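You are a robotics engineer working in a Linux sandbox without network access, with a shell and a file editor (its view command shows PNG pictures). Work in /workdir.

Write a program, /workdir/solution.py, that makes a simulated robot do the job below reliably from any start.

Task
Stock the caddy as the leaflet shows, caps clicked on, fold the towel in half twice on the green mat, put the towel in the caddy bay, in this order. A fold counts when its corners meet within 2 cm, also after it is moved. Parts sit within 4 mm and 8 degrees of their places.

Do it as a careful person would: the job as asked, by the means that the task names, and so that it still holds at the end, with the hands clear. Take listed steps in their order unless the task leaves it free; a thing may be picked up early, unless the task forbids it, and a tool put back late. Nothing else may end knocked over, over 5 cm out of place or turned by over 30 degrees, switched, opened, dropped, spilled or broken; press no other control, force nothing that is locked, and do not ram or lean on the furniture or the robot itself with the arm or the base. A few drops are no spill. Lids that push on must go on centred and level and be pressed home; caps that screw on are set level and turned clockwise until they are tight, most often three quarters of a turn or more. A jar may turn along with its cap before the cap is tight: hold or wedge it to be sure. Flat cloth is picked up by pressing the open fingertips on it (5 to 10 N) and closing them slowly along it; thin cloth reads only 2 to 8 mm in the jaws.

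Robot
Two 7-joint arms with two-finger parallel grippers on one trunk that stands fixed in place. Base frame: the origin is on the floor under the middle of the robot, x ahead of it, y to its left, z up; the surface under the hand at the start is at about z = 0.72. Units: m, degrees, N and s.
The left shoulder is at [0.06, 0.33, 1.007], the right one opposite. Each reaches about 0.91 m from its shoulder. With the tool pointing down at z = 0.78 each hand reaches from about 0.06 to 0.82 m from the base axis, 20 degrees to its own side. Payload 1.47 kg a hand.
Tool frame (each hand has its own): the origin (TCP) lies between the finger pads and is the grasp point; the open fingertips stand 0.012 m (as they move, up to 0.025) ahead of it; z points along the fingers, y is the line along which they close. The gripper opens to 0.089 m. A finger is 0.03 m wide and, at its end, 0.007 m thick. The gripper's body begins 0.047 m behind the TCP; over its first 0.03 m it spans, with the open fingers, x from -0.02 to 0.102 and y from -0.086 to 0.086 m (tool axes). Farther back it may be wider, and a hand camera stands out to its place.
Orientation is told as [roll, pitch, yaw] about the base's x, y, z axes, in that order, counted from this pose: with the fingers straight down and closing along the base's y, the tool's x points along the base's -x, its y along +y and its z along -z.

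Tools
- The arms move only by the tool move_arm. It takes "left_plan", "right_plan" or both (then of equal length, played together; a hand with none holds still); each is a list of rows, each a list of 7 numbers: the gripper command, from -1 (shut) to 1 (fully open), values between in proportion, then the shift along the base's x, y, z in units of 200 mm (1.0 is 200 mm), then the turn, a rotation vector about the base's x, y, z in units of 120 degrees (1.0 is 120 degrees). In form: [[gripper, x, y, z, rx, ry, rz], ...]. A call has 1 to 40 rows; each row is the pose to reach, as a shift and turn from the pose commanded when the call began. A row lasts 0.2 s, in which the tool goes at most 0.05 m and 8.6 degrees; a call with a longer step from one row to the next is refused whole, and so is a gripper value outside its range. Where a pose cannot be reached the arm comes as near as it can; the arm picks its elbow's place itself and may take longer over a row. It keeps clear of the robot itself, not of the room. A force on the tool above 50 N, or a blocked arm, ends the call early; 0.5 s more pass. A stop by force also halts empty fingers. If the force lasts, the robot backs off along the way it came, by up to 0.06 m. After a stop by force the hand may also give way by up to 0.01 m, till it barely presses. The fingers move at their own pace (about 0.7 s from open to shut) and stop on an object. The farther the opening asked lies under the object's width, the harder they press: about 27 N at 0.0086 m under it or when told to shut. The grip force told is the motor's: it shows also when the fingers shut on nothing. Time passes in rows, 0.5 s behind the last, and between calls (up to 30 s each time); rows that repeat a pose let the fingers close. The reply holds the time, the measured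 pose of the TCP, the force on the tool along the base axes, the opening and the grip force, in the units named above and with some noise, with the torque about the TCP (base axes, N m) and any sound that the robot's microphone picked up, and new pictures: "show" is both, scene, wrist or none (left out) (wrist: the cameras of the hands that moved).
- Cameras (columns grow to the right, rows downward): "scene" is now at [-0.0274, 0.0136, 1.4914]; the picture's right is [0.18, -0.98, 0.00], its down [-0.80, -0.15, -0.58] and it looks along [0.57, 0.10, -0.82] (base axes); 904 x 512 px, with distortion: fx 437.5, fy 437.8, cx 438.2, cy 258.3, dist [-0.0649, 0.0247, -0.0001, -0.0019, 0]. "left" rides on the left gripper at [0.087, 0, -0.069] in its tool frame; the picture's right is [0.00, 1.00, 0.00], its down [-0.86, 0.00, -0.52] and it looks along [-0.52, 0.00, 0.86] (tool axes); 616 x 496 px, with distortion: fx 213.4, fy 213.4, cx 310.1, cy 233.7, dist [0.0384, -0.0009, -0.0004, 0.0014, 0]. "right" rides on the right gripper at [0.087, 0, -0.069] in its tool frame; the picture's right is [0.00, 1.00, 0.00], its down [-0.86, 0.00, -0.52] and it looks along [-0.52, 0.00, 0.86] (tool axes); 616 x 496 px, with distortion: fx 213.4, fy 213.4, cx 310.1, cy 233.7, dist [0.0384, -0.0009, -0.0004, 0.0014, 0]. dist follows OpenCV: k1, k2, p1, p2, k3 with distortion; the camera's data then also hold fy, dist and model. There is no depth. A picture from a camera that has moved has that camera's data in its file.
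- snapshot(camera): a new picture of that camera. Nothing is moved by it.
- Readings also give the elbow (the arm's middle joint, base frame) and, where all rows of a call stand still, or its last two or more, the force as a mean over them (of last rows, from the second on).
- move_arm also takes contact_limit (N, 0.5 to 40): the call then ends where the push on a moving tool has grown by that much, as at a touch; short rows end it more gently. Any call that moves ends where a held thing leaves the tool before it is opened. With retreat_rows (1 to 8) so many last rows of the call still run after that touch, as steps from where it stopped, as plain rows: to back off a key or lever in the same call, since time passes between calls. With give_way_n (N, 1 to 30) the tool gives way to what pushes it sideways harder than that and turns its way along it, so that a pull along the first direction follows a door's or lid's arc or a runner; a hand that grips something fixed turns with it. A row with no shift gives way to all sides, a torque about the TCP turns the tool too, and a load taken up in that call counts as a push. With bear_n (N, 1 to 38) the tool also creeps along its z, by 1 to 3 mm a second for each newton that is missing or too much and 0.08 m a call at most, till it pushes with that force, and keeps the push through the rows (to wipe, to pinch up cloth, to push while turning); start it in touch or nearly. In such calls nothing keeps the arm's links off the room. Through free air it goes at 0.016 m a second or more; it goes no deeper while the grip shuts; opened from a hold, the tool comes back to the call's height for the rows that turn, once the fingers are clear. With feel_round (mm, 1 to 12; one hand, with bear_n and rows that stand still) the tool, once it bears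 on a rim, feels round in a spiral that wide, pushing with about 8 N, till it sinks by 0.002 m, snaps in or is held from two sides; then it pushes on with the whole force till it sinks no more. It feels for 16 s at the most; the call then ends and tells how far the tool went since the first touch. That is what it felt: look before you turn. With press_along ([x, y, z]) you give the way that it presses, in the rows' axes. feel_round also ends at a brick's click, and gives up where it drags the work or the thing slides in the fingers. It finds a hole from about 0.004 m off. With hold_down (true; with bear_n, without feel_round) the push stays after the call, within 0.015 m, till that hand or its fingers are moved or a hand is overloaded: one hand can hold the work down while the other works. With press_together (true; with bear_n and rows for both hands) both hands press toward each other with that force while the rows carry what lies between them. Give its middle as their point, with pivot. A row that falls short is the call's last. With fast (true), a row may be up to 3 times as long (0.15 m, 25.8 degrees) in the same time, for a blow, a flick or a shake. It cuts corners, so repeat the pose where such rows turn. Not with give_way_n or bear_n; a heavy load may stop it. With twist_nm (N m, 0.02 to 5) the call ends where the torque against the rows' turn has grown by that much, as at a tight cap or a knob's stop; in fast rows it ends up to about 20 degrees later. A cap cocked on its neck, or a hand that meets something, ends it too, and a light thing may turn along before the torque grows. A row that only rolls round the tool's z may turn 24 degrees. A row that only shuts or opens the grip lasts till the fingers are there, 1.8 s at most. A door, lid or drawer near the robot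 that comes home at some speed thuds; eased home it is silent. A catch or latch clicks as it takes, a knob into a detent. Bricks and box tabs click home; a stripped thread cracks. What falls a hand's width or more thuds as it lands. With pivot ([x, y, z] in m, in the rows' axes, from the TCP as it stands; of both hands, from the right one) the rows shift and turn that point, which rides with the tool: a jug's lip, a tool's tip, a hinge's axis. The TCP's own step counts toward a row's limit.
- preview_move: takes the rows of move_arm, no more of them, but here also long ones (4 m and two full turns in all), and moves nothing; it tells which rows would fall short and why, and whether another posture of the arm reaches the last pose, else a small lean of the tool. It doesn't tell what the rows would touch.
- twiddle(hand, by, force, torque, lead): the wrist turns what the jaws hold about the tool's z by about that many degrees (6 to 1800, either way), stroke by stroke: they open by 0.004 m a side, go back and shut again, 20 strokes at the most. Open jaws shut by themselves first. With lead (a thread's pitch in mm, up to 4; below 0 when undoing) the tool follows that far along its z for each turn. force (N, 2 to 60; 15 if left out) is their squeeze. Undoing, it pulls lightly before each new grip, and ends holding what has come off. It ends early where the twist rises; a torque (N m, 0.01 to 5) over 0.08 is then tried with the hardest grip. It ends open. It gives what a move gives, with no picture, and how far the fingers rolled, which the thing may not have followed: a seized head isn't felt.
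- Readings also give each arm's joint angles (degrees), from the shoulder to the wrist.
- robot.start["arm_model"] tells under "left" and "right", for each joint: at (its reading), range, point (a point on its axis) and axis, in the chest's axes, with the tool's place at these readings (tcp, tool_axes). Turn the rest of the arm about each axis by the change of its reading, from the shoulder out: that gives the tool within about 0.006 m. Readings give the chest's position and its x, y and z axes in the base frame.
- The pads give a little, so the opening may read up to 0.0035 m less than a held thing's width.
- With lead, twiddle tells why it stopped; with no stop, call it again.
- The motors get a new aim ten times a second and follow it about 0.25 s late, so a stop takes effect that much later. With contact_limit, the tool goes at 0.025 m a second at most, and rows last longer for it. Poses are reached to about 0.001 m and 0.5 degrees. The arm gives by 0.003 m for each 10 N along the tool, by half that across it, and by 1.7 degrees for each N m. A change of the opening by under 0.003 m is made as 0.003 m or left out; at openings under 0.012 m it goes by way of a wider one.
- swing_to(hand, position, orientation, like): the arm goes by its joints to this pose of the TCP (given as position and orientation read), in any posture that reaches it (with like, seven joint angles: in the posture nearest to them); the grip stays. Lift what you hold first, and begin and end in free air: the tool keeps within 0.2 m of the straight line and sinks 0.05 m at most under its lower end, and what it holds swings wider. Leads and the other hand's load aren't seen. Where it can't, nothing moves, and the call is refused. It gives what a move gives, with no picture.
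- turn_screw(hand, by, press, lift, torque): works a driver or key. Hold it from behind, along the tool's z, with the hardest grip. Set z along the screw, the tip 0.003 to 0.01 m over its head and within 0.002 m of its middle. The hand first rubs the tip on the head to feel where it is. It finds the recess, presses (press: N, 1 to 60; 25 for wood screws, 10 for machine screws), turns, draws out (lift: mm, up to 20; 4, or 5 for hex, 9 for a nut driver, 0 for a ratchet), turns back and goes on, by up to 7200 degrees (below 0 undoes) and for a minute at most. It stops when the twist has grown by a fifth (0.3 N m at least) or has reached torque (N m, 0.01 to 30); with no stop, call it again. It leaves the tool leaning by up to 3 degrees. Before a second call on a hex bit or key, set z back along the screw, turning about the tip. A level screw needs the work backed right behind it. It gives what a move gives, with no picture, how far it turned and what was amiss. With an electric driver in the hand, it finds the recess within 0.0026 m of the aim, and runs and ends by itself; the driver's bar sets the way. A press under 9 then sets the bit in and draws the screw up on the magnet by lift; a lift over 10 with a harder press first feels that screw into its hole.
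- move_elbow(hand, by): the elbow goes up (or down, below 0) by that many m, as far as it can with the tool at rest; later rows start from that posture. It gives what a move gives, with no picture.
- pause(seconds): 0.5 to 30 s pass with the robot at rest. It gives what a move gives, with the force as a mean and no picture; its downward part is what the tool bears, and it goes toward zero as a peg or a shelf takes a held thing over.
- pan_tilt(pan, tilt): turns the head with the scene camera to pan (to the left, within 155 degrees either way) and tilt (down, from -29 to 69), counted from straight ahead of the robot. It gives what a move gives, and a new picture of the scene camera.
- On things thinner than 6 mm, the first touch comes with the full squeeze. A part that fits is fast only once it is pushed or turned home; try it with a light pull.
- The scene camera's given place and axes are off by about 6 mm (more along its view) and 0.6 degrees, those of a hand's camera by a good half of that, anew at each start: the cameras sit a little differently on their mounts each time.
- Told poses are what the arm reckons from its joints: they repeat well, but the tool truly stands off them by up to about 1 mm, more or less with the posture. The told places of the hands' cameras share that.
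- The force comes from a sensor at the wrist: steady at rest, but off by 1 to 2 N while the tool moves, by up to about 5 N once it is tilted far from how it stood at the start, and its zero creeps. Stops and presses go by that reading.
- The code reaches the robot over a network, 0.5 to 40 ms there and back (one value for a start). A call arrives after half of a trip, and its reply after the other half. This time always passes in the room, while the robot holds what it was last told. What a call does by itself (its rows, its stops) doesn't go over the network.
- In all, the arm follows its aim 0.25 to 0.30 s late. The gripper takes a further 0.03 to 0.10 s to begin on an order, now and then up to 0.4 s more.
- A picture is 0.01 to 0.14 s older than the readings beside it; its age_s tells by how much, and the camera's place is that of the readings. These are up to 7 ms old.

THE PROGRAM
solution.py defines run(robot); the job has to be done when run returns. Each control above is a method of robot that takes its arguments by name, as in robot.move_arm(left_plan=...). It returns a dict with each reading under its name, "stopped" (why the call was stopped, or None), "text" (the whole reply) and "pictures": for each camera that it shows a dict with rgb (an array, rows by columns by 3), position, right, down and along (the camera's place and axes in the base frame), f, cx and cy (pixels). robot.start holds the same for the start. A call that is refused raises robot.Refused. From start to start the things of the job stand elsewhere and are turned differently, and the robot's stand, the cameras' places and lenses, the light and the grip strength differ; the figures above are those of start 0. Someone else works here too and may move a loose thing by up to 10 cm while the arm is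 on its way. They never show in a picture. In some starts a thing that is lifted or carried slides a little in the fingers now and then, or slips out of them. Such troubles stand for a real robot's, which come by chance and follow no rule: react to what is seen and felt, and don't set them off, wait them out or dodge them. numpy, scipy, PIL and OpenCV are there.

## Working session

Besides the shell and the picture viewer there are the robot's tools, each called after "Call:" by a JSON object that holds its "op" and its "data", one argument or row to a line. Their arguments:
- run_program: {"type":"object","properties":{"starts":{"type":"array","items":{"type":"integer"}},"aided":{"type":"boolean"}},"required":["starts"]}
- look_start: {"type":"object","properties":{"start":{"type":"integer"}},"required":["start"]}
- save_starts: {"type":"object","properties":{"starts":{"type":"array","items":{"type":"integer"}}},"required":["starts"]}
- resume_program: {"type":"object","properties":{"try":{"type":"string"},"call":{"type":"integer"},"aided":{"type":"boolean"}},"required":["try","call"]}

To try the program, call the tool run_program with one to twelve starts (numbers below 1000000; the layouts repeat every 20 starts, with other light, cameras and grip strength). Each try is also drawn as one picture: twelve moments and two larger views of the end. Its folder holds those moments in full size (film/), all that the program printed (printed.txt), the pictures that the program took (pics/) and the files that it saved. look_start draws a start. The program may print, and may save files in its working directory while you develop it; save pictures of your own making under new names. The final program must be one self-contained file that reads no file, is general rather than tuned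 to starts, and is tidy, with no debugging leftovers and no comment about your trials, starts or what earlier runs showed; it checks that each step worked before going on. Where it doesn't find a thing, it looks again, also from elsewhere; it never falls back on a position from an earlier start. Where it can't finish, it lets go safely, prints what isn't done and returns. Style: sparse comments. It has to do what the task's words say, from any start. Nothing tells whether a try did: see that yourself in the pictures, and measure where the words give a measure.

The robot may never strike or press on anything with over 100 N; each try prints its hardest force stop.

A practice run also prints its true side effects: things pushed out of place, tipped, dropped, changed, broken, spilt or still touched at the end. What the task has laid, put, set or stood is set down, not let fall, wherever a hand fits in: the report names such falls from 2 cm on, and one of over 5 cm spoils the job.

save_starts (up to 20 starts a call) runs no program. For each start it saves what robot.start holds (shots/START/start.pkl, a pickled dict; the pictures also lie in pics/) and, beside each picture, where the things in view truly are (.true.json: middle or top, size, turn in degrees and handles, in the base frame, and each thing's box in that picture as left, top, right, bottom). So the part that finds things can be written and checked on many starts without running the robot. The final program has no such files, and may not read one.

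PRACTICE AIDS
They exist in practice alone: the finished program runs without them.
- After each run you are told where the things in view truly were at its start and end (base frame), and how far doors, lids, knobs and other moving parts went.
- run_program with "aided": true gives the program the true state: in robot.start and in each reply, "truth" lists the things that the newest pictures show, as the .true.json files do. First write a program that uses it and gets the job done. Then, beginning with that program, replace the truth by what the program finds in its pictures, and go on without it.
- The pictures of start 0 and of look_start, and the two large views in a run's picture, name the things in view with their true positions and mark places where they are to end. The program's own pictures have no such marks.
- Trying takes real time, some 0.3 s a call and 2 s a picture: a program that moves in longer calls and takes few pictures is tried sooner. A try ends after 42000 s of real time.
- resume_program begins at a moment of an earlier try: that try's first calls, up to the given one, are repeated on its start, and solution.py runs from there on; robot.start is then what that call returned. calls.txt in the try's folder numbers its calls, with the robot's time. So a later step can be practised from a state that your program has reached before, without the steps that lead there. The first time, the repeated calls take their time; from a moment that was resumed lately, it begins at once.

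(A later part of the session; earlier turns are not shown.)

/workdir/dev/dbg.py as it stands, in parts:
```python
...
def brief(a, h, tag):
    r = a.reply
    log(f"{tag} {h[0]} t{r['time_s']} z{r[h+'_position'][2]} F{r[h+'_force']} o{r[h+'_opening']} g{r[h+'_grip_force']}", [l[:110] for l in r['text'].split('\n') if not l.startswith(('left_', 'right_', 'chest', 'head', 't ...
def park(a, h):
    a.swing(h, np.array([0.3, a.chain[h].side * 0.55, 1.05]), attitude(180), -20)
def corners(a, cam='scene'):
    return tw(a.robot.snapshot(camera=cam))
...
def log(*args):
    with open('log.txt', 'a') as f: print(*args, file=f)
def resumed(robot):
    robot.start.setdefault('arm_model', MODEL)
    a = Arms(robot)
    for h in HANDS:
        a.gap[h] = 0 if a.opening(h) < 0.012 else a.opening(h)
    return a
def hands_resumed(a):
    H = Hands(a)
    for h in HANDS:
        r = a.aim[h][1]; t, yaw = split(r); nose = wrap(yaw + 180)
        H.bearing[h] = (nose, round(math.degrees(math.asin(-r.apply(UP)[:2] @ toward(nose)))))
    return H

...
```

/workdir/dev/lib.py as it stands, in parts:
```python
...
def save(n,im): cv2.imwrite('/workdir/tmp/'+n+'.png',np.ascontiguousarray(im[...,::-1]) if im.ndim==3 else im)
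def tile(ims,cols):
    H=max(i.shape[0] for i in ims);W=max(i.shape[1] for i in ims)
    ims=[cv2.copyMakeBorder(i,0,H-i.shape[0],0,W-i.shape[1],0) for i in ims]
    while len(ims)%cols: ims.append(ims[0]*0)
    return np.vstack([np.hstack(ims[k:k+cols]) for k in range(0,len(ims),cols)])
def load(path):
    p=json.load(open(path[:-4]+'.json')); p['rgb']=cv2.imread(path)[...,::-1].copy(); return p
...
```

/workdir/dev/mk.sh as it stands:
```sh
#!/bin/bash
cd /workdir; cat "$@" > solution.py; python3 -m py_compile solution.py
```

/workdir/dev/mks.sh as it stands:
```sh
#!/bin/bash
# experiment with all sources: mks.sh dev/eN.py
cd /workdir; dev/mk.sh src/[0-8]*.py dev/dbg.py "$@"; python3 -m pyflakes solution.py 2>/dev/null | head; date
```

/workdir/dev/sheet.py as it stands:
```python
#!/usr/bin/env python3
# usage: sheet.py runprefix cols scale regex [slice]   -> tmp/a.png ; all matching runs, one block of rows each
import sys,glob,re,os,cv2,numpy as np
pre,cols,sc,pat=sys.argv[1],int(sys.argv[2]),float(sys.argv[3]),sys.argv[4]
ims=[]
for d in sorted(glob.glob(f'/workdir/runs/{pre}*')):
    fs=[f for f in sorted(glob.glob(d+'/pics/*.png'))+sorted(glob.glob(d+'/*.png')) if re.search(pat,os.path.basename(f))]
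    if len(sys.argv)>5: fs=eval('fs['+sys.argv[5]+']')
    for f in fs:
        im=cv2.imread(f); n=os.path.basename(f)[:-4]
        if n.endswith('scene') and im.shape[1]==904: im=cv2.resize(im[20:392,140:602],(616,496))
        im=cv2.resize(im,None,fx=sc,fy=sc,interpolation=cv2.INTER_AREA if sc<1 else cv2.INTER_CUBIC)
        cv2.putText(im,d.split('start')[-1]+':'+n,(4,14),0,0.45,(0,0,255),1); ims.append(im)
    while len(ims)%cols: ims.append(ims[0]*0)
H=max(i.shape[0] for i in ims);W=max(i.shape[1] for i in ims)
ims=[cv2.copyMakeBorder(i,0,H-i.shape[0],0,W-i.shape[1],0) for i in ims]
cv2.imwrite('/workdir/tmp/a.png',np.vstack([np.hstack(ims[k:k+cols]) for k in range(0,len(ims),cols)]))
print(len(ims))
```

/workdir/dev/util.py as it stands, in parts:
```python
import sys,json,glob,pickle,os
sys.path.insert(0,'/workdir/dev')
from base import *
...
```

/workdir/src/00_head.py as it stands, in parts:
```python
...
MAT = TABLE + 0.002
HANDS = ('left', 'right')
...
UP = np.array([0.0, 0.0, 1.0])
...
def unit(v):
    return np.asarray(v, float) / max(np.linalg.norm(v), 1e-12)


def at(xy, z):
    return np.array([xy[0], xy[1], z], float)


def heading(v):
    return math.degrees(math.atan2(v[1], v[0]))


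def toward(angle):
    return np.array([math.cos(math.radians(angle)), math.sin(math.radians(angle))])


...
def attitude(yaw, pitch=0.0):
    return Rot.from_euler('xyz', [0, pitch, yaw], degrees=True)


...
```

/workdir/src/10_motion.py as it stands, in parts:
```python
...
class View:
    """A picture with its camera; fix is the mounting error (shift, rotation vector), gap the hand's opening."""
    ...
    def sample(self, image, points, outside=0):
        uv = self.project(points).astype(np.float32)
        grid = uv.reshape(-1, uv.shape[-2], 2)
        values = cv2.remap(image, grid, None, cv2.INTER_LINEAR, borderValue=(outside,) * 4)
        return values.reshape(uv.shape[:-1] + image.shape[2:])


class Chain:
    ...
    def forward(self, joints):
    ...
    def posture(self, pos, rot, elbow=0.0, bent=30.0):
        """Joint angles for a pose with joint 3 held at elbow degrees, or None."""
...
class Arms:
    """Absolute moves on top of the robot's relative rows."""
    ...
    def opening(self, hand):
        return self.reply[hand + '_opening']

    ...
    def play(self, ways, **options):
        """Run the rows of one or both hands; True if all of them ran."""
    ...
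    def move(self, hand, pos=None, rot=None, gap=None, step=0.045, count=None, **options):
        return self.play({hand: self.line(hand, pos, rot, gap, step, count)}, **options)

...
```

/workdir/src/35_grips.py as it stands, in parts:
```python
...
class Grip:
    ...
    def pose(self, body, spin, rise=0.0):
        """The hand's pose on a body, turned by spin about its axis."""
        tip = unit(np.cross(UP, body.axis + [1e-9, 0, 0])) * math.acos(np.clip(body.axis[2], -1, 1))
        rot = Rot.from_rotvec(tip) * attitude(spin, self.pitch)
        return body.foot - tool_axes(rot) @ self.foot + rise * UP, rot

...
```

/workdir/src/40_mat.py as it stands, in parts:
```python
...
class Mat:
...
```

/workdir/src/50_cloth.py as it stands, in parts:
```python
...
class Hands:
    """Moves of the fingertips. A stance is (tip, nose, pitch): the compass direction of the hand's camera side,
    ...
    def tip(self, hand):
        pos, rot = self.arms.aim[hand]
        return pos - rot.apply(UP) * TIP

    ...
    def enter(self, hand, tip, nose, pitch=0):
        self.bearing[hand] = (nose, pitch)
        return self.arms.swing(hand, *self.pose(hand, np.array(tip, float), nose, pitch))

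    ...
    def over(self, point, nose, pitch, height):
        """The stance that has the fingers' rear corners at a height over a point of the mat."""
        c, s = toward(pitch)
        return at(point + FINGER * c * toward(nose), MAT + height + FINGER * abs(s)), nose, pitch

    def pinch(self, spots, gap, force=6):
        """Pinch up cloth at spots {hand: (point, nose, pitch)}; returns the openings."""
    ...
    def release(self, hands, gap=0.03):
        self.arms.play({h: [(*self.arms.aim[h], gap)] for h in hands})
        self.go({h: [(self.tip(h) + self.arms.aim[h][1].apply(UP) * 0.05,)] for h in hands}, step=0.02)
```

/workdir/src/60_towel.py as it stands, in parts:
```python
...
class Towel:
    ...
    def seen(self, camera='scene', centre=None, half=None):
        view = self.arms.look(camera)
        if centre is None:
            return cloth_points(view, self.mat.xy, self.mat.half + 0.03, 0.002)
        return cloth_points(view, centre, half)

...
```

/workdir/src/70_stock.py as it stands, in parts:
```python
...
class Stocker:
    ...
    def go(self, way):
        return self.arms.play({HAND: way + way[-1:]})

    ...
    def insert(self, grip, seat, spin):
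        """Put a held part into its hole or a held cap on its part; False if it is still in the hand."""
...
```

View /workdir/tmp/a.png

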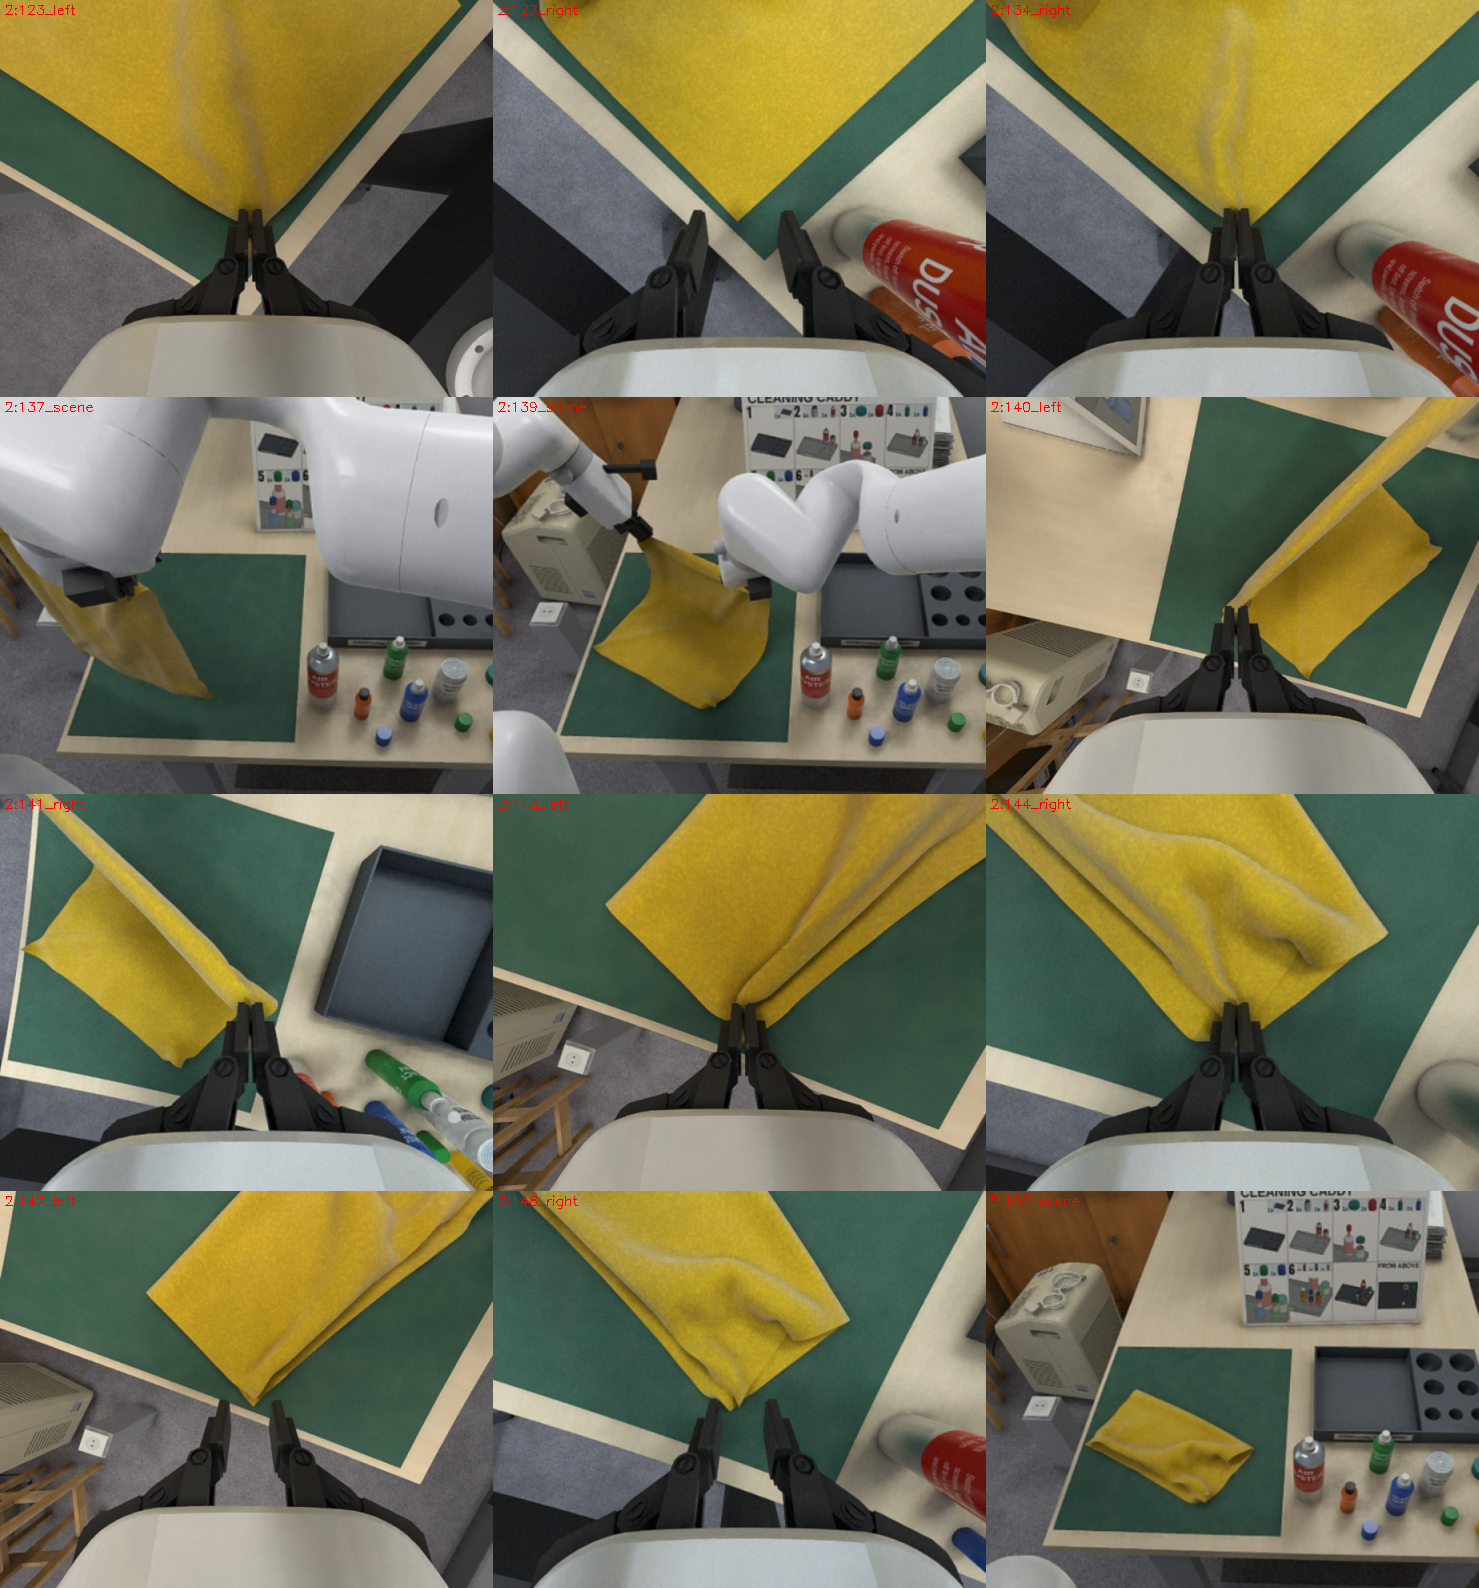

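```bash
cd /workdir && ls runs/018_start2/pics | grep scene.png; cat dev/lib.py; sed -n 1,200p runs/018_start2/calls.txt | cut -c1-110 | tail -75 | head -12
```

```text
106_scene.png
107_scene.png
137_scene.png
139_scene.png
153_scene.png
import glob,pickle,json,sys,os,time,re
for _f in sorted(glob.glob('/workdir/src/[0-8]*.py')): exec(compile(open(_f).read(),_f,'exec'))
def save(n,im): cv2.imwrite('/workdir/tmp/'+n+'.png',np.ascontiguousarray(im[...,::-1]) if im.ndim==3 else im)
def tile(ims,cols):
    H=max(i.shape[0] for i in ims);W=max(i.shape[1] for i in ims)
    ims=[cv2.copyMakeBorder(i,0,H-i.shape[0],0,W-i.shape[1],0) for i in ims]
    while len(ims)%cols: ims.append(ims[0]*0)
    return np.vstack([np.hstack(ims[k:k+cols]) for k in range(0,len(ims),cols)])
def load(path):
    p=json.load(open(path[:-4]+'.json')); p['rgb']=cv2.imread(path)[...,::-1].copy(); return p
def runs(prefix): return sorted(glob.glob(f'/workdir/runs/{prefix}_start*'),key=lambda d:int(d.split('start')[-1]))
NAMES={'air duster can':'can','wipes pot':'pot','blue spray bottle':'blue bottle','green spray bottle':'green bottle','swab tube':'swab tube','keyboard brush':'brush','label remover bottle':'remover','blue spray cap':'blue cap','green spray cap':'green cap','red spray cap':'red cap','teal pot lid':'lid'}
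def shots(d):
    S=pickle.load(open(d+'/shots.pkl','rb')); P=[f for f in sorted(glob.glob(d+'/pics/*.png')) if not os.path.basename(f).startswith('000_')]
    for s,f in zip(S,P): s['file']=f; s['T']={NAMES.get(n,n):t for n,t in s['truth'].items()}
    return S
def view_of(s): return View(load(s['file']),s['fix'],s['gap'])
53 91.9 s move_arm
54 98.0 s move_arm
55 98.9 s move_arm
56 100.7 s move_arm
57 103.1 s move_arm
58 106.6 s move_arm
59 106.6 s snapshot
60 110.4 s move_arm
61 110.4 s snapshot
62 112.3 s move_arm
63 113.6 s move_arm
64 115.1 s move_arm
```

```bash
cd /workdir && cat > dev/ortho.py <<'EOF'
# usage: ortho.py cols file...  -> tmp/a.png : top-down rectified views of the mat area (x up, y left)
import sys; sys.path.insert(0,'/workdir/dev')
from lib import *
def ortho(f,c=(0.54,0.22),half=0.26,cell=0.001,fix=np.zeros(6)):
    v=View(load(f),fix); n=int(2*half/cell)
    x=c[0]+half-np.arange(n)*cell; y=c[1]+half-np.arange(n)*cell
    g=np.stack([*np.meshgrid(x,y,indexing='ij'),np.full((n,n),MAT+0.002)],-1)
    im=v.sample(v.rgb,g); cv2.putText(im,os.path.basename(f)[:-4],(4,14),0,0.45,(255,0,0),1); return im
if __name__=='__main__':
    save('a',tile([ortho(f) for f in sys.argv[2:]],int(sys.argv[1])))
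EOF
python3 dev/ortho.py 2 runs/018_start2/pics/107_scene.png runs/018_start2/pics/153_scene.png
```

```text
(no output)
```

View /workdir/tmp/a.png

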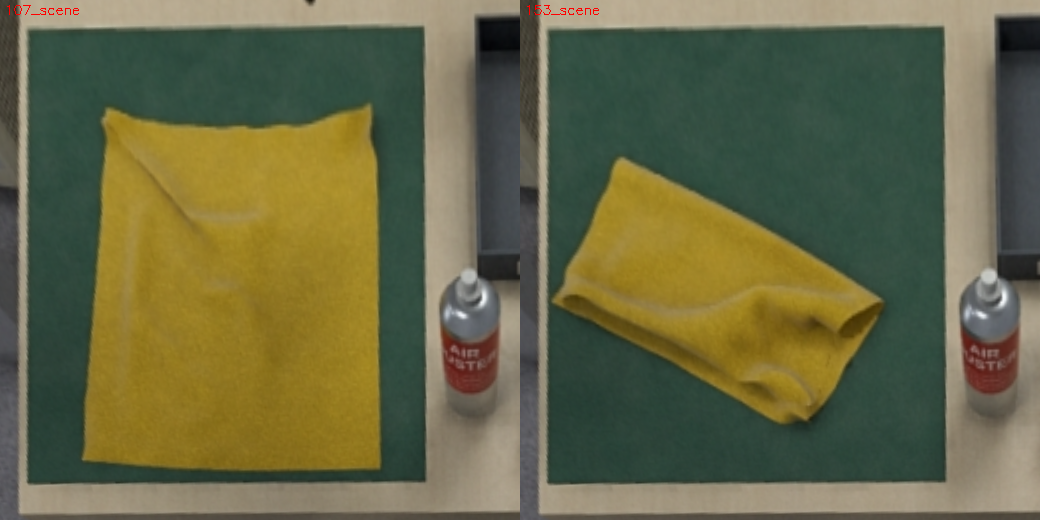

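```bash
cd /workdir && cat > dev/e13.py <<'EOF'

def pair(middle, ahead, span, height, pitch=25):
    side = toward(ahead + 90) * span / 2
    return {h: (at(middle + s * side, MAT + height), ahead - 90 * s, pitch) for h, s in zip(HANDS, (1, -1))}
def run(robot):
    a = resumed(robot); T = Towel(a); H = T.hands = hands_resumed(a)
    T.mat = Mat(0.5603, 0.2494, 0, 0.46, 0.40)
    a.fix.update(scene=np.array([0.0047, -0.0034, 0.0051, -0.0057, -0.0015, -0.0062]), left=np.array([0.0003, -0.0017, -0.0097, -0.0023, 0.006, 0.0031]), right=np.array([-0.0016, -0.0012, 0.0016, 0.0023, -0.0071, 0.0023]))
    c = corners(a)[:, :2]
    pts = T.seen()
    spots = {}
    for h, near, far, s in (('left', c[3], c[0], 1), ('right', c[2], c[1], -1)):
        p = near + 0.18 * unit(far - near)
        ys = pts[np.abs(pts[:, 0] - p[0]) < 0.01][:, 1]
        p[1] = ys.max() if s > 0 else ys.min()
        nose = heading(far - near) - 90 * s
        spots[h] = (p + 0.008 * toward(nose), nose, 25)
        H.enter(h, at(p + [0, 0.03 * s], 0.92), nose, 25)
    log(spots)
    log(H.pinch(spots, 0.05)); corners(a, 'left'); corners(a, 'right')
    m = (H.tip('left') + H.tip('right'))[:2] / 2
    span = np.linalg.norm(H.tip('left') - H.tip('right')); log('span0', span)
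    H.go({h: [pair(m, 0, span - 0.004, 0.22)[h]] for h in HANDS}, step=0.03)
    corners(a)
    H.go({h: [pair(m, 0, 0.3, 0.22)[h]] for h in HANDS}, step=0.005, contact_limit=1.5)
    span = np.linalg.norm(H.tip('left') - H.tip('right')) - 0.003
    log('span', span, a.opening('left'), a.opening('right')); corners(a)
    start = np.array([0.40, 0.25]); way = toward(0)
    steps = [pair(start + s * way, 0, span, z) for s, z in ((-0.02, 0.19), (0.0, 0.16), (0.03, 0.135), (0.1, 0.08), (0.165, 0.025), (0.175, 0.015))]
    H.go({h: [s[h] for s in steps[:2]] for h in HANDS}, step=0.025); corners(a)
    H.go({h: [s[h] for s in steps[2:]] for h in HANDS}, step=0.02); corners(a)
    a.play({h: [(*a.aim[h], 0.025)] for h in HANDS})
    H.go({h: [(H.tip(h) + [0.03, 0, 0.005],), (H.tip(h) + [0.04, 0, 0.08],)] for h in HANDS}, step=0.02)
    corners(a, 'left'); corners(a, 'right')
    H.go({h: [(at(H.tip(h), 0.92),)] for h in HANDS})
    for h in HANDS: H.park(h)
    corners(a)
EOF
dev/mks.sh dev/e13.py
```

```text
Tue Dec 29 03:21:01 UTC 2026
```

Call:
{"op": "resume_program", "data": {
  "try": "013_start2",
  "call": 84,
  "aided": true
}}

```text
start 2: the program ran to its end; ended at 189 s after 27 calls; force stops 0; side effects: none; picture: runs/019_start2/film.png
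truly, at the start (base frame, m): cleaning caddy middle [0.645, -0.17, 0.738], turned -88.0 degrees; air duster can middle [0.42, 0.004, 0.8], turned -12.0 degrees; wipes pot middle [0.436, -0.22, 0.761], turned 5.0 degrees; blue spray bottle middle [0.393, -0.152, 0.772], turned -2.0 degrees; green spray bottle middle [0.479, -0.127, 0.772], turned -2.0 degrees; swab tube middle [0.351, -0.301, 0.759], turned 92.0 degrees; keyboard brush middle [0.384, -0.356, 0.76], turned -135.0 degrees; label remover bottle middle [0.39, -0.065, 0.757], turned 38.0 degrees; blue spray cap middle [0.34, -0.101, 0.733], turned 177.0 degrees; green spray cap middle [0.37, -0.242, 0.733], turned -146.0 degrees; red spray cap middle [0.327, -0.353, 0.733], turned -12.0 degrees; teal pot lid middle [0.472, -0.326, 0.728], turned -70.0 degrees; towel middle [0.505, 0.295, 0.74], its own corners [[0.535, 0.346, 0.723], [0.598, 0.261, 0.76], [0.581, 0.204, 0.723], [0.371, 0.29, 0.723]], 30% lying open; green mat top [0.56, 0.25, 0.722], turned -90.0 degrees; caddy bay top [0.643, -0.1, 0.725], turned -88.0 degrees
truly, at the end (base frame, m): cleaning caddy middle [0.649, -0.176, 0.738], turned -90.0 degrees; air duster can middle [0.42, 0.004, 0.8], turned -12.0 degrees; wipes pot middle [0.436, -0.22, 0.761], turned 5.0 degrees; blue spray bottle middle [0.393, -0.152, 0.772], turned -2.0 degrees; green spray bottle middle [0.479, -0.127, 0.772], turned -2.0 degrees; swab tube middle [0.351, -0.301, 0.759], turned 92.0 degrees; keyboard brush middle [0.384, -0.356, 0.76], turned -135.0 degrees; label remover bottle middle [0.39, -0.065, 0.757], turned 38.0 degrees; blue spray cap middle [0.34, -0.101, 0.733], turned 177.0 degrees; green spray cap middle [0.37, -0.242, 0.733], turned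 -146.0 degrees; red spray cap middle [0.327, -0.353, 0.733], turned -12.0 degrees; teal pot lid middle [0.472, -0.326, 0.728], turned -70.0 degrees; towel middle [0.509, 0.244, 0.725], its own corners [[0.425, 0.394, 0.729], [0.429, 0.097, 0.723], [0.442, 0.085, 0.723], [0.414, 0.382, 0.724]], 50% lying open; green mat top [0.56, 0.25, 0.722], turned -90.0 degrees; caddy bay top [0.649, -0.106, 0.725], turned -90.0 degrees
```

```bash
cd /workdir; cat runs/019_start2/log.txt; python3 dev/sheet.py 019 3 0.7 '^1.*(scene|left|right)' -9:
```

```text
   towel [[0.697, 0.362, 0.723], [0.694, 0.101, 0.74], [0.342, 0.095, 0.723], [0.353, 0.394, 0.723]] open 0.93 top 0.74 sides [0.345 0.262 0.352 0.299]
{'left': (array([0.53148523, 0.37143439]), -95.31454566994475, 25), 'right': (array([0.52183751, 0.10539884]), 90.97653803576156, 25)}
 up l t171.6 z0.7839 F[0.7, 0.7, 0.8] o0.0024 g23.9 
 up r t171.6 z0.7839 F[-0.3, 0.2, 0.4] o0.0035 g3.6 
{'left': 0.0024, 'right': 0.0035}
   towel [[0.682, 0.377, 0.723], [0.66, 0.086, 0.733], [0.376, 0.085, 0.723], [0.372, 0.383, 0.723]] open 0.83 top 0.771 sides [0.31  0.292 0.284 0.298]
   towel [[0.682, 0.377, 0.723], [0.66, 0.086, 0.733], [0.376, 0.085, 0.723], [0.372, 0.383, 0.723]] open 0.83 top 0.77 sides [0.31  0.292 0.284 0.298]
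span0 0.239071999547321
   towel [[0.542, 0.378, 0.778], [0.547, 0.099, 0.791], [0.541, 0.084, 0.788], [0.544, 0.373, 0.776]] open 0.12 top 0.951 sides [0.006 0.279 0.016 0.289]
span 0.252829866341209 0.0024 0.0035
   towel [[0.534, 0.379, 0.776], [0.553, 0.093, 0.785], [0.539, 0.083, 0.788], [0.535, 0.377, 0.774]] open 0.09 top 0.95 sides [0.003 0.287 0.017 0.294]
   towel [[0.39, 0.388, 0.729], [0.428, 0.107, 0.727], [0.409, 0.094, 0.728], [0.383, 0.389, 0.723]] open 0.12 top 0.891 sides [0.009 0.284 0.023 0.296]
   towel [[0.425, 0.395, 0.725], [0.429, 0.097, 0.723], [0.426, 0.092, 0.724], [0.412, 0.39, 0.725]] open 0.48 top 0.746 sides [0.014 0.298 0.006 0.298]
   towel [[0.425, 0.394, 0.729], [0.429, 0.097, 0.723], [0.442, 0.085, 0.723], [0.414, 0.382, 0.724]] open 0.5 top 0.749 sides [0.017 0.297 0.018 0.298]
   towel [[0.425, 0.394, 0.729], [0.429, 0.097, 0.723], [0.442, 0.085, 0.723], [0.414, 0.382, 0.724]] open 0.5 top 0.749 sides [0.017 0.297 0.018 0.298]
   towel [[0.425, 0.394, 0.729], [0.429, 0.097, 0.723], [0.442, 0.085, 0.723], [0.414, 0.382, 0.724]] open 0.5 top 0.749 sides [0.017 0.297 0.018 0.298]
9
```

View /workdir/tmp/a.png

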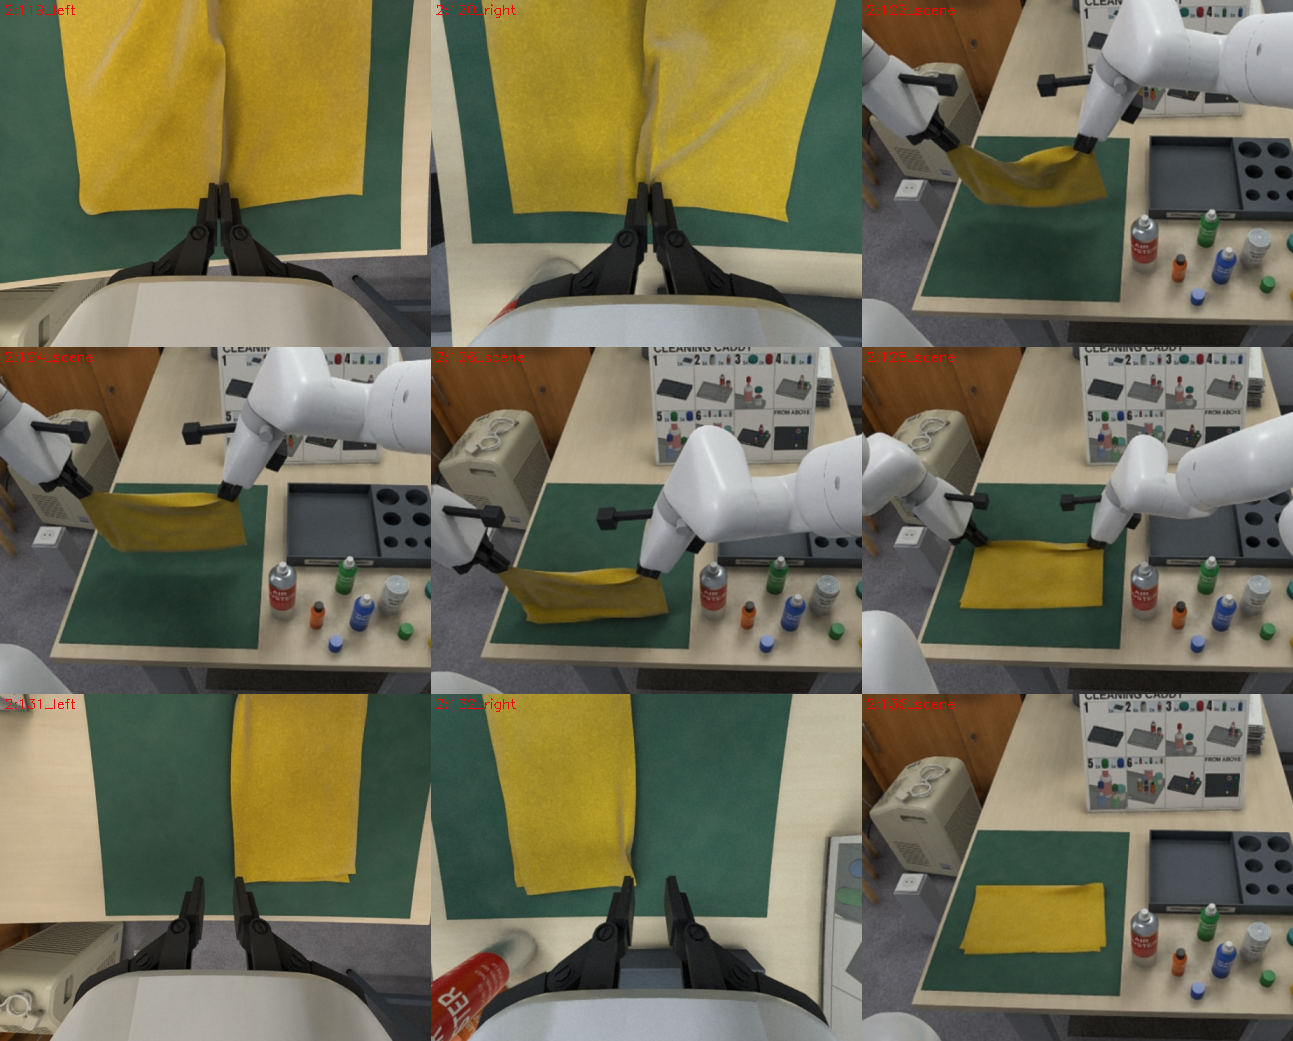

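```bash
cd /workdir && tail -16 runs/019_start2/calls.txt
cat > dev/e14.py <<'EOF'

def run(robot):
    a = resumed(robot); T = Towel(a); H = T.hands = hands_resumed(a)
    T.mat = Mat(0.5603, 0.2494, 0, 0.46, 0.40)
    a.fix.update(scene=np.array([0.0047, -0.0034, 0.0051, -0.0057, -0.0015, -0.0062]), left=np.array([0.0003, -0.0017, -0.0097, -0.0023, 0.006, 0.0031]), right=np.array([-0.0016, -0.0012, 0.0016, 0.0023, -0.0071, 0.0023]))
    H.enter('left', [0.43, 0.24, 0.87], 0, 25)
    for inset, pitch, force, gap in ((0.004, 25, 6, 0.05), (0.004, 25, 14, 0.06), (-0.002, 12, 10, 0.06)):
        H.go({'left': [H.over(np.array([0.425, 0.24]), 0, pitch, 0.05)]}, gap=gap)
        pts = T.seen('left', (0.44, 0.24), 0.07)
        x = pts[np.abs(pts[:, 1] - 0.24) < 0.03][:, 0].min()
        log('edge', x, inset, pitch, force, gap)
        log(H.pinch({'left': (np.array([x + inset, 0.24]), 0, pitch)}, gap, force))
        H.go({'left': [(H.tip('left') + [0, 0, 0.02],)]})
        corners(a, 'left'); corners(a)
        H.go({'left': [(H.tip('left') - [0, 0, 0.05],)]})
        H.release(['left'], 0.05)
        corners(a, 'left')
EOF
dev/mks.sh dev/e14.py
```

```text
96 173.7 s move_arm
97 173.8 s snapshot
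98 175.1 s move_arm
99 175.1 s snapshot
100 177.3 s move_arm
101 177.3 s snapshot
102 180.5 s move_arm
103 180.5 s snapshot
104 181.6 s move_arm
105 183.3 s move_arm
106 183.4 s snapshot
107 183.4 s snapshot
108 184.7 s move_arm
109 186.8 s swing_to
110 189.1 s swing_to
111 189.1 s snapshot
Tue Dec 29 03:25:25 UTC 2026
```

Call:
{"op": "resume_program", "data": {
  "try": "019_start2",
  "call": 111,
  "aided": true
}}

```text
start 2: the program ran to its end; ended at 240 s after 43 calls; force stops 0; side effects: none; picture: runs/020_start2/film.png
truly, at the start (base frame, m): cleaning caddy middle [0.645, -0.17, 0.738], turned -88.0 degrees; air duster can middle [0.42, 0.004, 0.8], turned -12.0 degrees; wipes pot middle [0.436, -0.22, 0.761], turned 5.0 degrees; blue spray bottle middle [0.393, -0.152, 0.772], turned -2.0 degrees; green spray bottle middle [0.479, -0.127, 0.772], turned -2.0 degrees; swab tube middle [0.351, -0.301, 0.759], turned 92.0 degrees; keyboard brush middle [0.384, -0.356, 0.76], turned -135.0 degrees; label remover bottle middle [0.39, -0.065, 0.757], turned 38.0 degrees; blue spray cap middle [0.34, -0.101, 0.733], turned 177.0 degrees; green spray cap middle [0.37, -0.242, 0.733], turned -146.0 degrees; red spray cap middle [0.327, -0.353, 0.733], turned -12.0 degrees; teal pot lid middle [0.472, -0.326, 0.728], turned -70.0 degrees; towel middle [0.505, 0.295, 0.74], its own corners [[0.535, 0.346, 0.723], [0.598, 0.261, 0.76], [0.581, 0.204, 0.723], [0.371, 0.29, 0.723]], 30% lying open; green mat top [0.56, 0.25, 0.722], turned -90.0 degrees; caddy bay top [0.643, -0.1, 0.725], turned -88.0 degrees
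truly, at the end (base frame, m): cleaning caddy middle [0.649, -0.176, 0.738], turned -90.0 degrees; air duster can middle [0.42, 0.004, 0.8], turned -12.0 degrees; wipes pot middle [0.436, -0.22, 0.761], turned 5.0 degrees; blue spray bottle middle [0.393, -0.152, 0.772], turned -2.0 degrees; green spray bottle middle [0.479, -0.127, 0.772], turned -2.0 degrees; swab tube middle [0.351, -0.301, 0.759], turned 92.0 degrees; keyboard brush middle [0.384, -0.356, 0.76], turned -135.0 degrees; label remover bottle middle [0.39, -0.065, 0.757], turned 38.0 degrees; blue spray cap middle [0.34, -0.101, 0.733], turned 177.0 degrees; green spray cap middle [0.37, -0.242, 0.733], turned -146.0 degrees; red spray cap middle [0.327, -0.353, 0.733], turned -12.0 degrees; teal pot lid middle [0.472, -0.326, 0.728], turned -70.0 degrees; towel middle [0.498, 0.241, 0.727], its own corners [[0.425, 0.392, 0.732], [0.427, 0.099, 0.723], [0.394, 0.146, 0.723], [0.387, 0.284, 0.723]], 48% lying open; green mat top [0.56, 0.25, 0.722], turned -90.0 degrees; caddy bay top [0.649, -0.106, 0.725], turned -90.0 degrees
```

```bash
cd /workdir; cat runs/020_start2/log.txt; python3 dev/sheet.py 020 4 0.6 '^1.*(scene|left|right)' -12:
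```

```text
edge 0.42100000000000004 0.004 25 6 0.05
 up l t200.4 z0.7867 F[-0.3, 0.0, 0.7] o0.0024 g24.3 
{'left': 0.0024}
   towel [[0.425, 0.392, 0.732], [0.427, 0.099, 0.723], [0.416, 0.109, 0.723], [0.393, 0.322, 0.723]] open 0.48 top 0.793 sides [0.077 0.293 0.015 0.214]
   towel [[0.425, 0.392, 0.732], [0.427, 0.099, 0.723], [0.416, 0.109, 0.723], [0.393, 0.322, 0.723]] open 0.48 top 0.793 sides [0.077 0.293 0.015 0.214]
   towel [[0.425, 0.392, 0.732], [0.427, 0.099, 0.723], [0.416, 0.109, 0.723], [0.392, 0.321, 0.723]] open 0.49 top 0.755 sides [0.079 0.293 0.015 0.213]
edge 0.40900000000000003 0.004 25 14 0.06
 up l t221.0 z0.7813 F[-0.9, 0.4, 0.0] o0.004 g3.1 
{'left': 0.004}
   towel [[0.425, 0.392, 0.732], [0.427, 0.099, 0.723], [0.394, 0.144, 0.723], [0.391, 0.289, 0.723]] open 0.48 top 0.813 sides [0.109 0.293 0.056 0.145]
   towel [[0.425, 0.392, 0.732], [0.427, 0.099, 0.723], [0.394, 0.144, 0.723], [0.391, 0.289, 0.723]] open 0.48 top 0.813 sides [0.109 0.293 0.056 0.145]
   towel [[0.425, 0.392, 0.732], [0.427, 0.099, 0.723], [0.394, 0.143, 0.723], [0.389, 0.305, 0.723]] open 0.49 top 0.755 sides [0.095 0.293 0.055 0.162]
edge 0.403 -0.002 12 10 0.06
 up l t235.5 z0.7832 F[-0.3, 0.7, 0.0] o0.002 g24.1 
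{'left': 0.002}
   towel [[0.425, 0.392, 0.732], [0.427, 0.099, 0.723], [0.394, 0.148, 0.723], [0.389, 0.282, 0.723]] open 0.48 top 0.811 sides [0.116 0.293 0.059 0.134]
   towel [[0.425, 0.392, 0.732], [0.427, 0.099, 0.723], [0.394, 0.148, 0.723], [0.389, 0.282, 0.723]] open 0.48 top 0.811 sides [0.116 0.293 0.059 0.134]
   towel [[0.425, 0.392, 0.732], [0.427, 0.099, 0.723], [0.394, 0.146, 0.723], [0.387, 0.284, 0.723]] open 0.48 top 0.76 sides [0.115 0.293 0.057 0.138]
12
```

View /workdir/tmp/a.png

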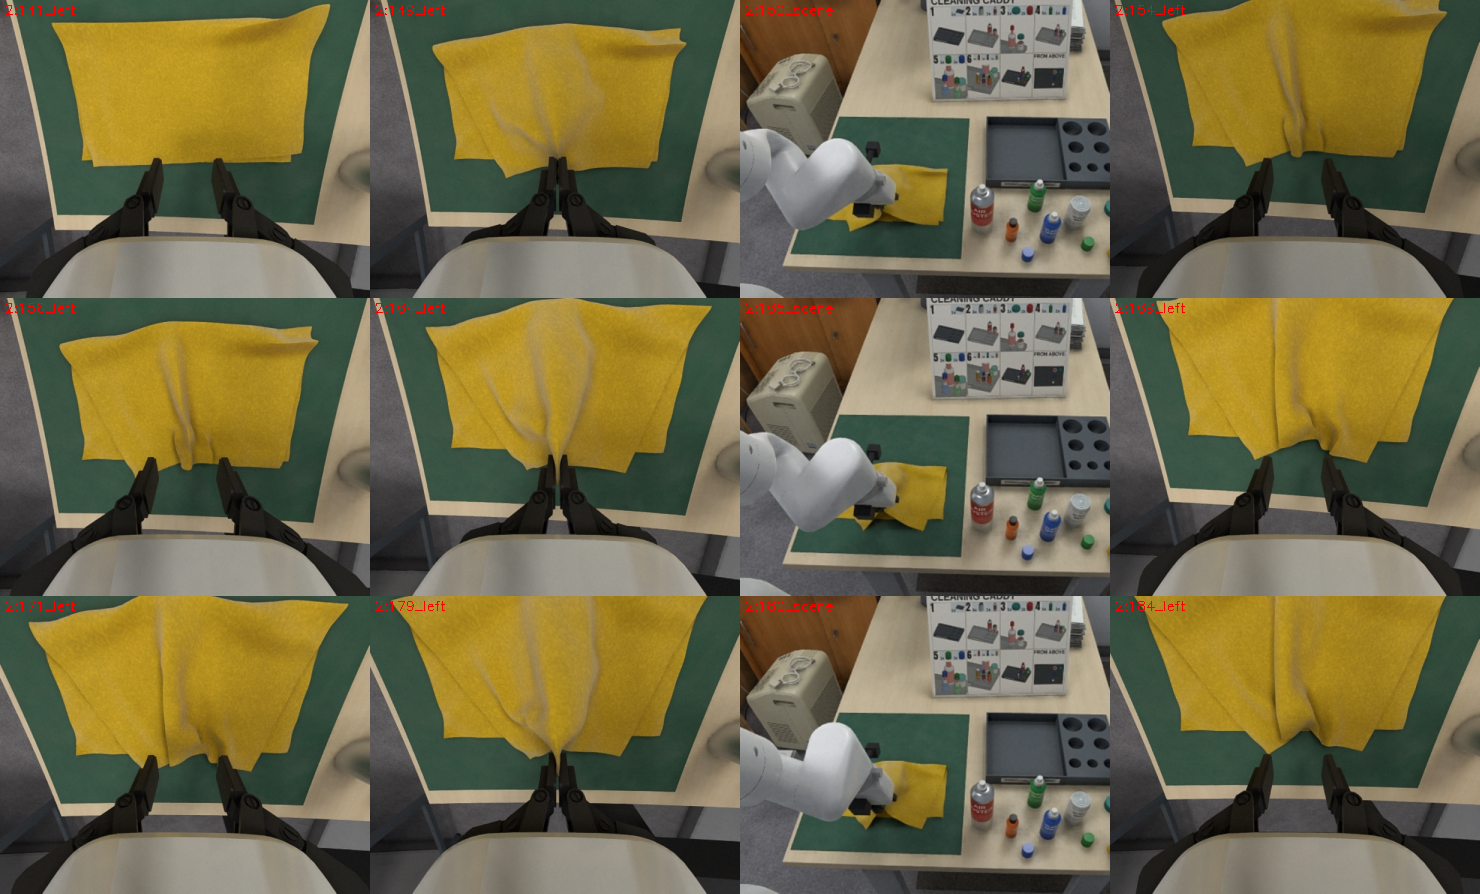

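```bash
cd /workdir && cat > dev/clr.py <<'EOF'
import sys; sys.path.insert(0,'/workdir/dev')
from lib import *
S=pickle.load(open('/workdir/shots/0/start.pkl','rb'))
class R: start=S
A=Arms(R); H=Hands(A)
def skeleton(h,stance,elbow=0):
    pos,rot=H.pose(h,np.array(stance[0],float),*stance[1:])
    j=A.chain[h].posture(pos,rot,elbow,bent=10)
    if j is None: return None,None,None
    tcp,tool,p,ax=A.chain[h].forward(np.radians(j))
    pts=[p[0],p[3],p[4],p[6],tcp+rot.apply(UP)*0.06]
    extra=math.degrees((rot*attitude(stance[1]+180,stance[2]).inv()).magnitude())
    return np.vstack([np.linspace(a,b,12) for a,b in zip(pts,pts[1:])]),j,extra
def clear(l,r,el=0,er=0):
    a,ja,ea=skeleton('left',l,el); b,jb,eb=skeleton('right',r,er)
    if a is None or b is None: return 'unreach '+('L' if a is None else '')+('R' if b is None else '')
    d=np.linalg.norm(a[:,None]-b[None],axis=2); i,k=np.unravel_index(d.argmin(),d.shape)
    return f'{d.min():.3f} (seg {i//12},{k//12}) lean {ea:.0f},{eb:.0f}'
if __name__=='__main__':
  for mat in ((.56,.35),(.56,.25),(.56,.1),(.66,.3),(.66,.15)):
    m=np.array(mat); print('mat',mat)
    for n,off,span,z,pl,pr,rev in ((0,(-.13,-.03),.145,0,0,25,1),(0,(-.13,-.03),.145,.18,0,25,1),(25,(-.08,-.02),.145,0,25,25,0),(25,(-.08,-.02),.145,.18,25,25,0),(115,(-.08,-.02),.27,0,25,25,0),(115,(-.08,-.02),.27,.2,25,25,0),(0,(-.05,-.1),.27,0,0,10,1),(0,(-.05,-.1),.27,.2,0,10,1),(10,(-.04,-.08),.33,0,0,25,1),(10,(-.04,-.08),.33,.2,0,25,1),(100,(-.04,-.08),.145,0,25,25,0)):
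        c=m+off; w=toward(n)*span/2
        print('  n',n,'span',span,'z',z,clear((at(c+w,MAT+z),n-180*(1-rev),pl),(at(c-w,MAT+z),n,pr)))
EOF
python3 dev/clr.py
```

```text
mat (0.56, 0.35)
  n 0 span 0.145 z 0 0.174 (seg 1,2) lean 0,0
  n 0 span 0.145 z 0.18 0.127 (seg 1,2) lean 0,0
  n 25 span 0.145 z 0 0.217 (seg 3,3) lean 0,0
  n 25 span 0.145 z 0.18 0.191 (seg 1,2) lean 0,0
  n 115 span 0.27 z 0 0.342 (seg 3,3) lean 0,0
  n 115 span 0.27 z 0.2 0.342 (seg 3,3) lean 0,1
  n 0 span 0.27 z 0 0.192 (seg 1,2) lean 0,0
  n 0 span 0.27 z 0.2 0.122 (seg 1,2) lean 0,0
  n 10 span 0.33 z 0 0.228 (seg 0,2) lean 0,0
  n 10 span 0.33 z 0.2 0.151 (seg 0,2) lean 0,0
  n 100 span 0.145 z 0 0.217 (seg 3,3) lean 0,0
mat (0.56, 0.25)
  n 0 span 0.145 z 0 0.177 (seg 1,2) lean 0,0
  n 0 span 0.145 z 0.18 0.153 (seg 1,2) lean 0,0
  n 25 span 0.145 z 0 0.217 (seg 3,3) lean 0,0
  n 25 span 0.145 z 0.18 0.217 (seg 3,3) lean 0,0
  n 115 span 0.27 z 0 0.342 (seg 3,3) lean 0,0
  n 115 span 0.27 z 0.2 0.342 (seg 3,3) lean 0,0
  n 0 span 0.27 z 0 0.208 (seg 1,2) lean 0,0
  n 0 span 0.27 z 0.2 0.151 (seg 1,2) lean 0,0
  n 10 span 0.33 z 0 0.277 (seg 1,2) lean 0,0
  n 10 span 0.33 z 0.2 0.202 (seg 1,2) lean 0,0
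  n 100 span 0.145 z 0 0.217 (seg 3,3) lean 0,0
mat (0.56, 0.1)
  n 0 span 0.145 z 0 0.181 (seg 3,3) lean 0,0
  n 0 span 0.145 z 0.18 0.181 (seg 3,3) lean 0,0
  n 25 span 0.145 z 0 0.217 (seg 3,3) lean 0,0
  n 25 span 0.145 z 0.18 0.217 (seg 3,3) lean 0,0
  n 115 span 0.27 z 0 0.342 (seg 3,3) lean 0,0
  n 115 span 0.27 z 0.2 0.342 (seg 3,3) lean 0,0
  n 0 span 0.27 z 0 0.220 (seg 1,2) lean 0,0
  n 0 span 0.27 z 0.2 0.174 (seg 1,2) lean 0,0
  n 10 span 0.33 z 0 0.294 (seg 1,2) lean 0,0
  n 10 span 0.33 z 0.2 0.249 (seg 1,2) lean 3,0
  n 100 span 0.145 z 0 0.217 (seg 3,3) lean 0,0
mat (0.66, 0.3)
  n 0 span 0.145 z 0 0.171 (seg 1,2) lean 0,0
  n 0 span 0.145 z 0.18 0.133 (seg 1,2) lean 0,0
  n 25 span 0.145 z 0 0.217 (seg 3,3) lean 0,0
  n 25 span 0.145 z 0.18 0.165 (seg 1,2) lean 2,0
  n 115 span 0.27 z 0 0.343 (seg 3,3) lean 0,9
  n 115 span 0.27 z 0.2 0.345 (seg 3,3) lean 0,12
  n 0 span 0.27 z 0 0.153 (seg 1,2) lean 0,0
  n 0 span 0.27 z 0.2 0.100 (seg 1,2) lean 6,0
  n 10 span 0.33 z 0 0.215 (seg 1,2) lean 7,0
  n 10 span 0.33 z 0.2 0.148 (seg 1,2) lean 12,0
  n 100 span 0.145 z 0 0.217 (seg 3,3) lean 0,1
mat (0.66, 0.15)
  n 0 span 0.145 z 0 0.179 (seg 1,2) lean 0,0
  n 0 span 0.145 z 0.18 0.159 (seg 1,2) lean 0,0
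  n 25 span 0.145 z 0 0.215 (seg 3,3) lean 1,0
  n 25 span 0.145 z 0.18 0.212 (seg 3,3) lean 4,0
  n 115 span 0.27 z 0 0.342 (seg 3,3) lean 0,0
  n 115 span 0.27 z 0.2 0.342 (seg 3,3) lean 0,0
  n 0 span 0.27 z 0 0.172 (seg 1,2) lean 10,0
  n 0 span 0.27 z 0.2 0.136 (seg 1,2) lean 15,0
  n 10 span 0.33 z 0 0.243 (seg 1,2) lean 14,0
  n 10 span 0.33 z 0.2 0.206 (seg 1,2) lean 18,0
  n 100 span 0.145 z 0 0.217 (seg 3,3) lean 0,0
```

```bash
cd /workdir && cat > dev/e15.py <<'EOF'

def run(robot):
    a = resumed(robot); T = Towel(a); H = T.hands = hands_resumed(a)
    T.mat = Mat(0.5603, 0.2494, 0, 0.46, 0.40)
    a.fix.update(scene=np.array([0.0047, -0.0034, 0.0051, -0.0057, -0.0015, -0.0062]), left=np.array([0.0003, -0.0017, -0.0097, -0.0023, 0.006, 0.0031]), right=np.array([-0.0016, -0.0012, 0.0016, 0.0023, -0.0071, 0.0023]))
    Y = 0.243; gap = 0.05; P = 35
    H.enter('right', [0.43, Y, 0.98], 0, P)
    H.go({'right': [H.over(np.array([0.42, Y]), 0, P, 0.05)]}, gap=gap)
    def edge():
        pts = T.seen('right', (0.5, Y), 0.14)
        near = pts[np.abs(pts[:, 1] - Y) < 0.03][:, 0]
        log('edge', near.min(), near.max()); return near.min()
    x = edge()
    H.go({'right': [H.over(np.array([x + 0.012, Y]), 0, P, 0.006)]}, step=0.02)
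    press = {'bear_n': 3, 'press_along': [0, 0, -1]}
    a.play({'right': [(*a.aim['right'], gap)] * 3}, **press); brief(a, 'right', 'press')
    a.move('right', a.aim['right'][0] + [0.012, 0, 0], step=0.004, **press); brief(a, 'right', 'pushed')
    H.go({'right': [(H.tip('right') + [0, 0, 0.02],), H.over(np.array([0.41, Y]), 0, P, 0.05)]}, step=0.02)
    x = edge(); corners(a, 'right')
    H.enter('left', [0.6, Y, 0.9], 0, 0)
    spots = {'right': (np.array([x + 0.004, Y]), 0, P), 'left': (np.array([0.578, Y]), 0, 0)}
    log(H.pinch(spots, gap)); corners(a, 'right')
    def pair(middle, n, span, z):
        w = toward(n) * span / 2
        return {'left': (at(middle + w, MAT + z), n, 0), 'right': (at(middle - w, MAT + z), n, P)}
    m = (H.tip('left') + H.tip('right'))[:2] / 2
    span = np.linalg.norm(H.tip('left') - H.tip('right')); log('span0', span)
    H.go({h: [pair(m, 10, span - 0.002, 0.06)[h], pair(m - [0, 0.04], 30, span - 0.002, 0.18)[h]] for h in HANDS}, step=0.03)
    corners(a); corners(a, 'right')
EOF
dev/mks.sh dev/e15.py
```

```text
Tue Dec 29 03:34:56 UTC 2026
```

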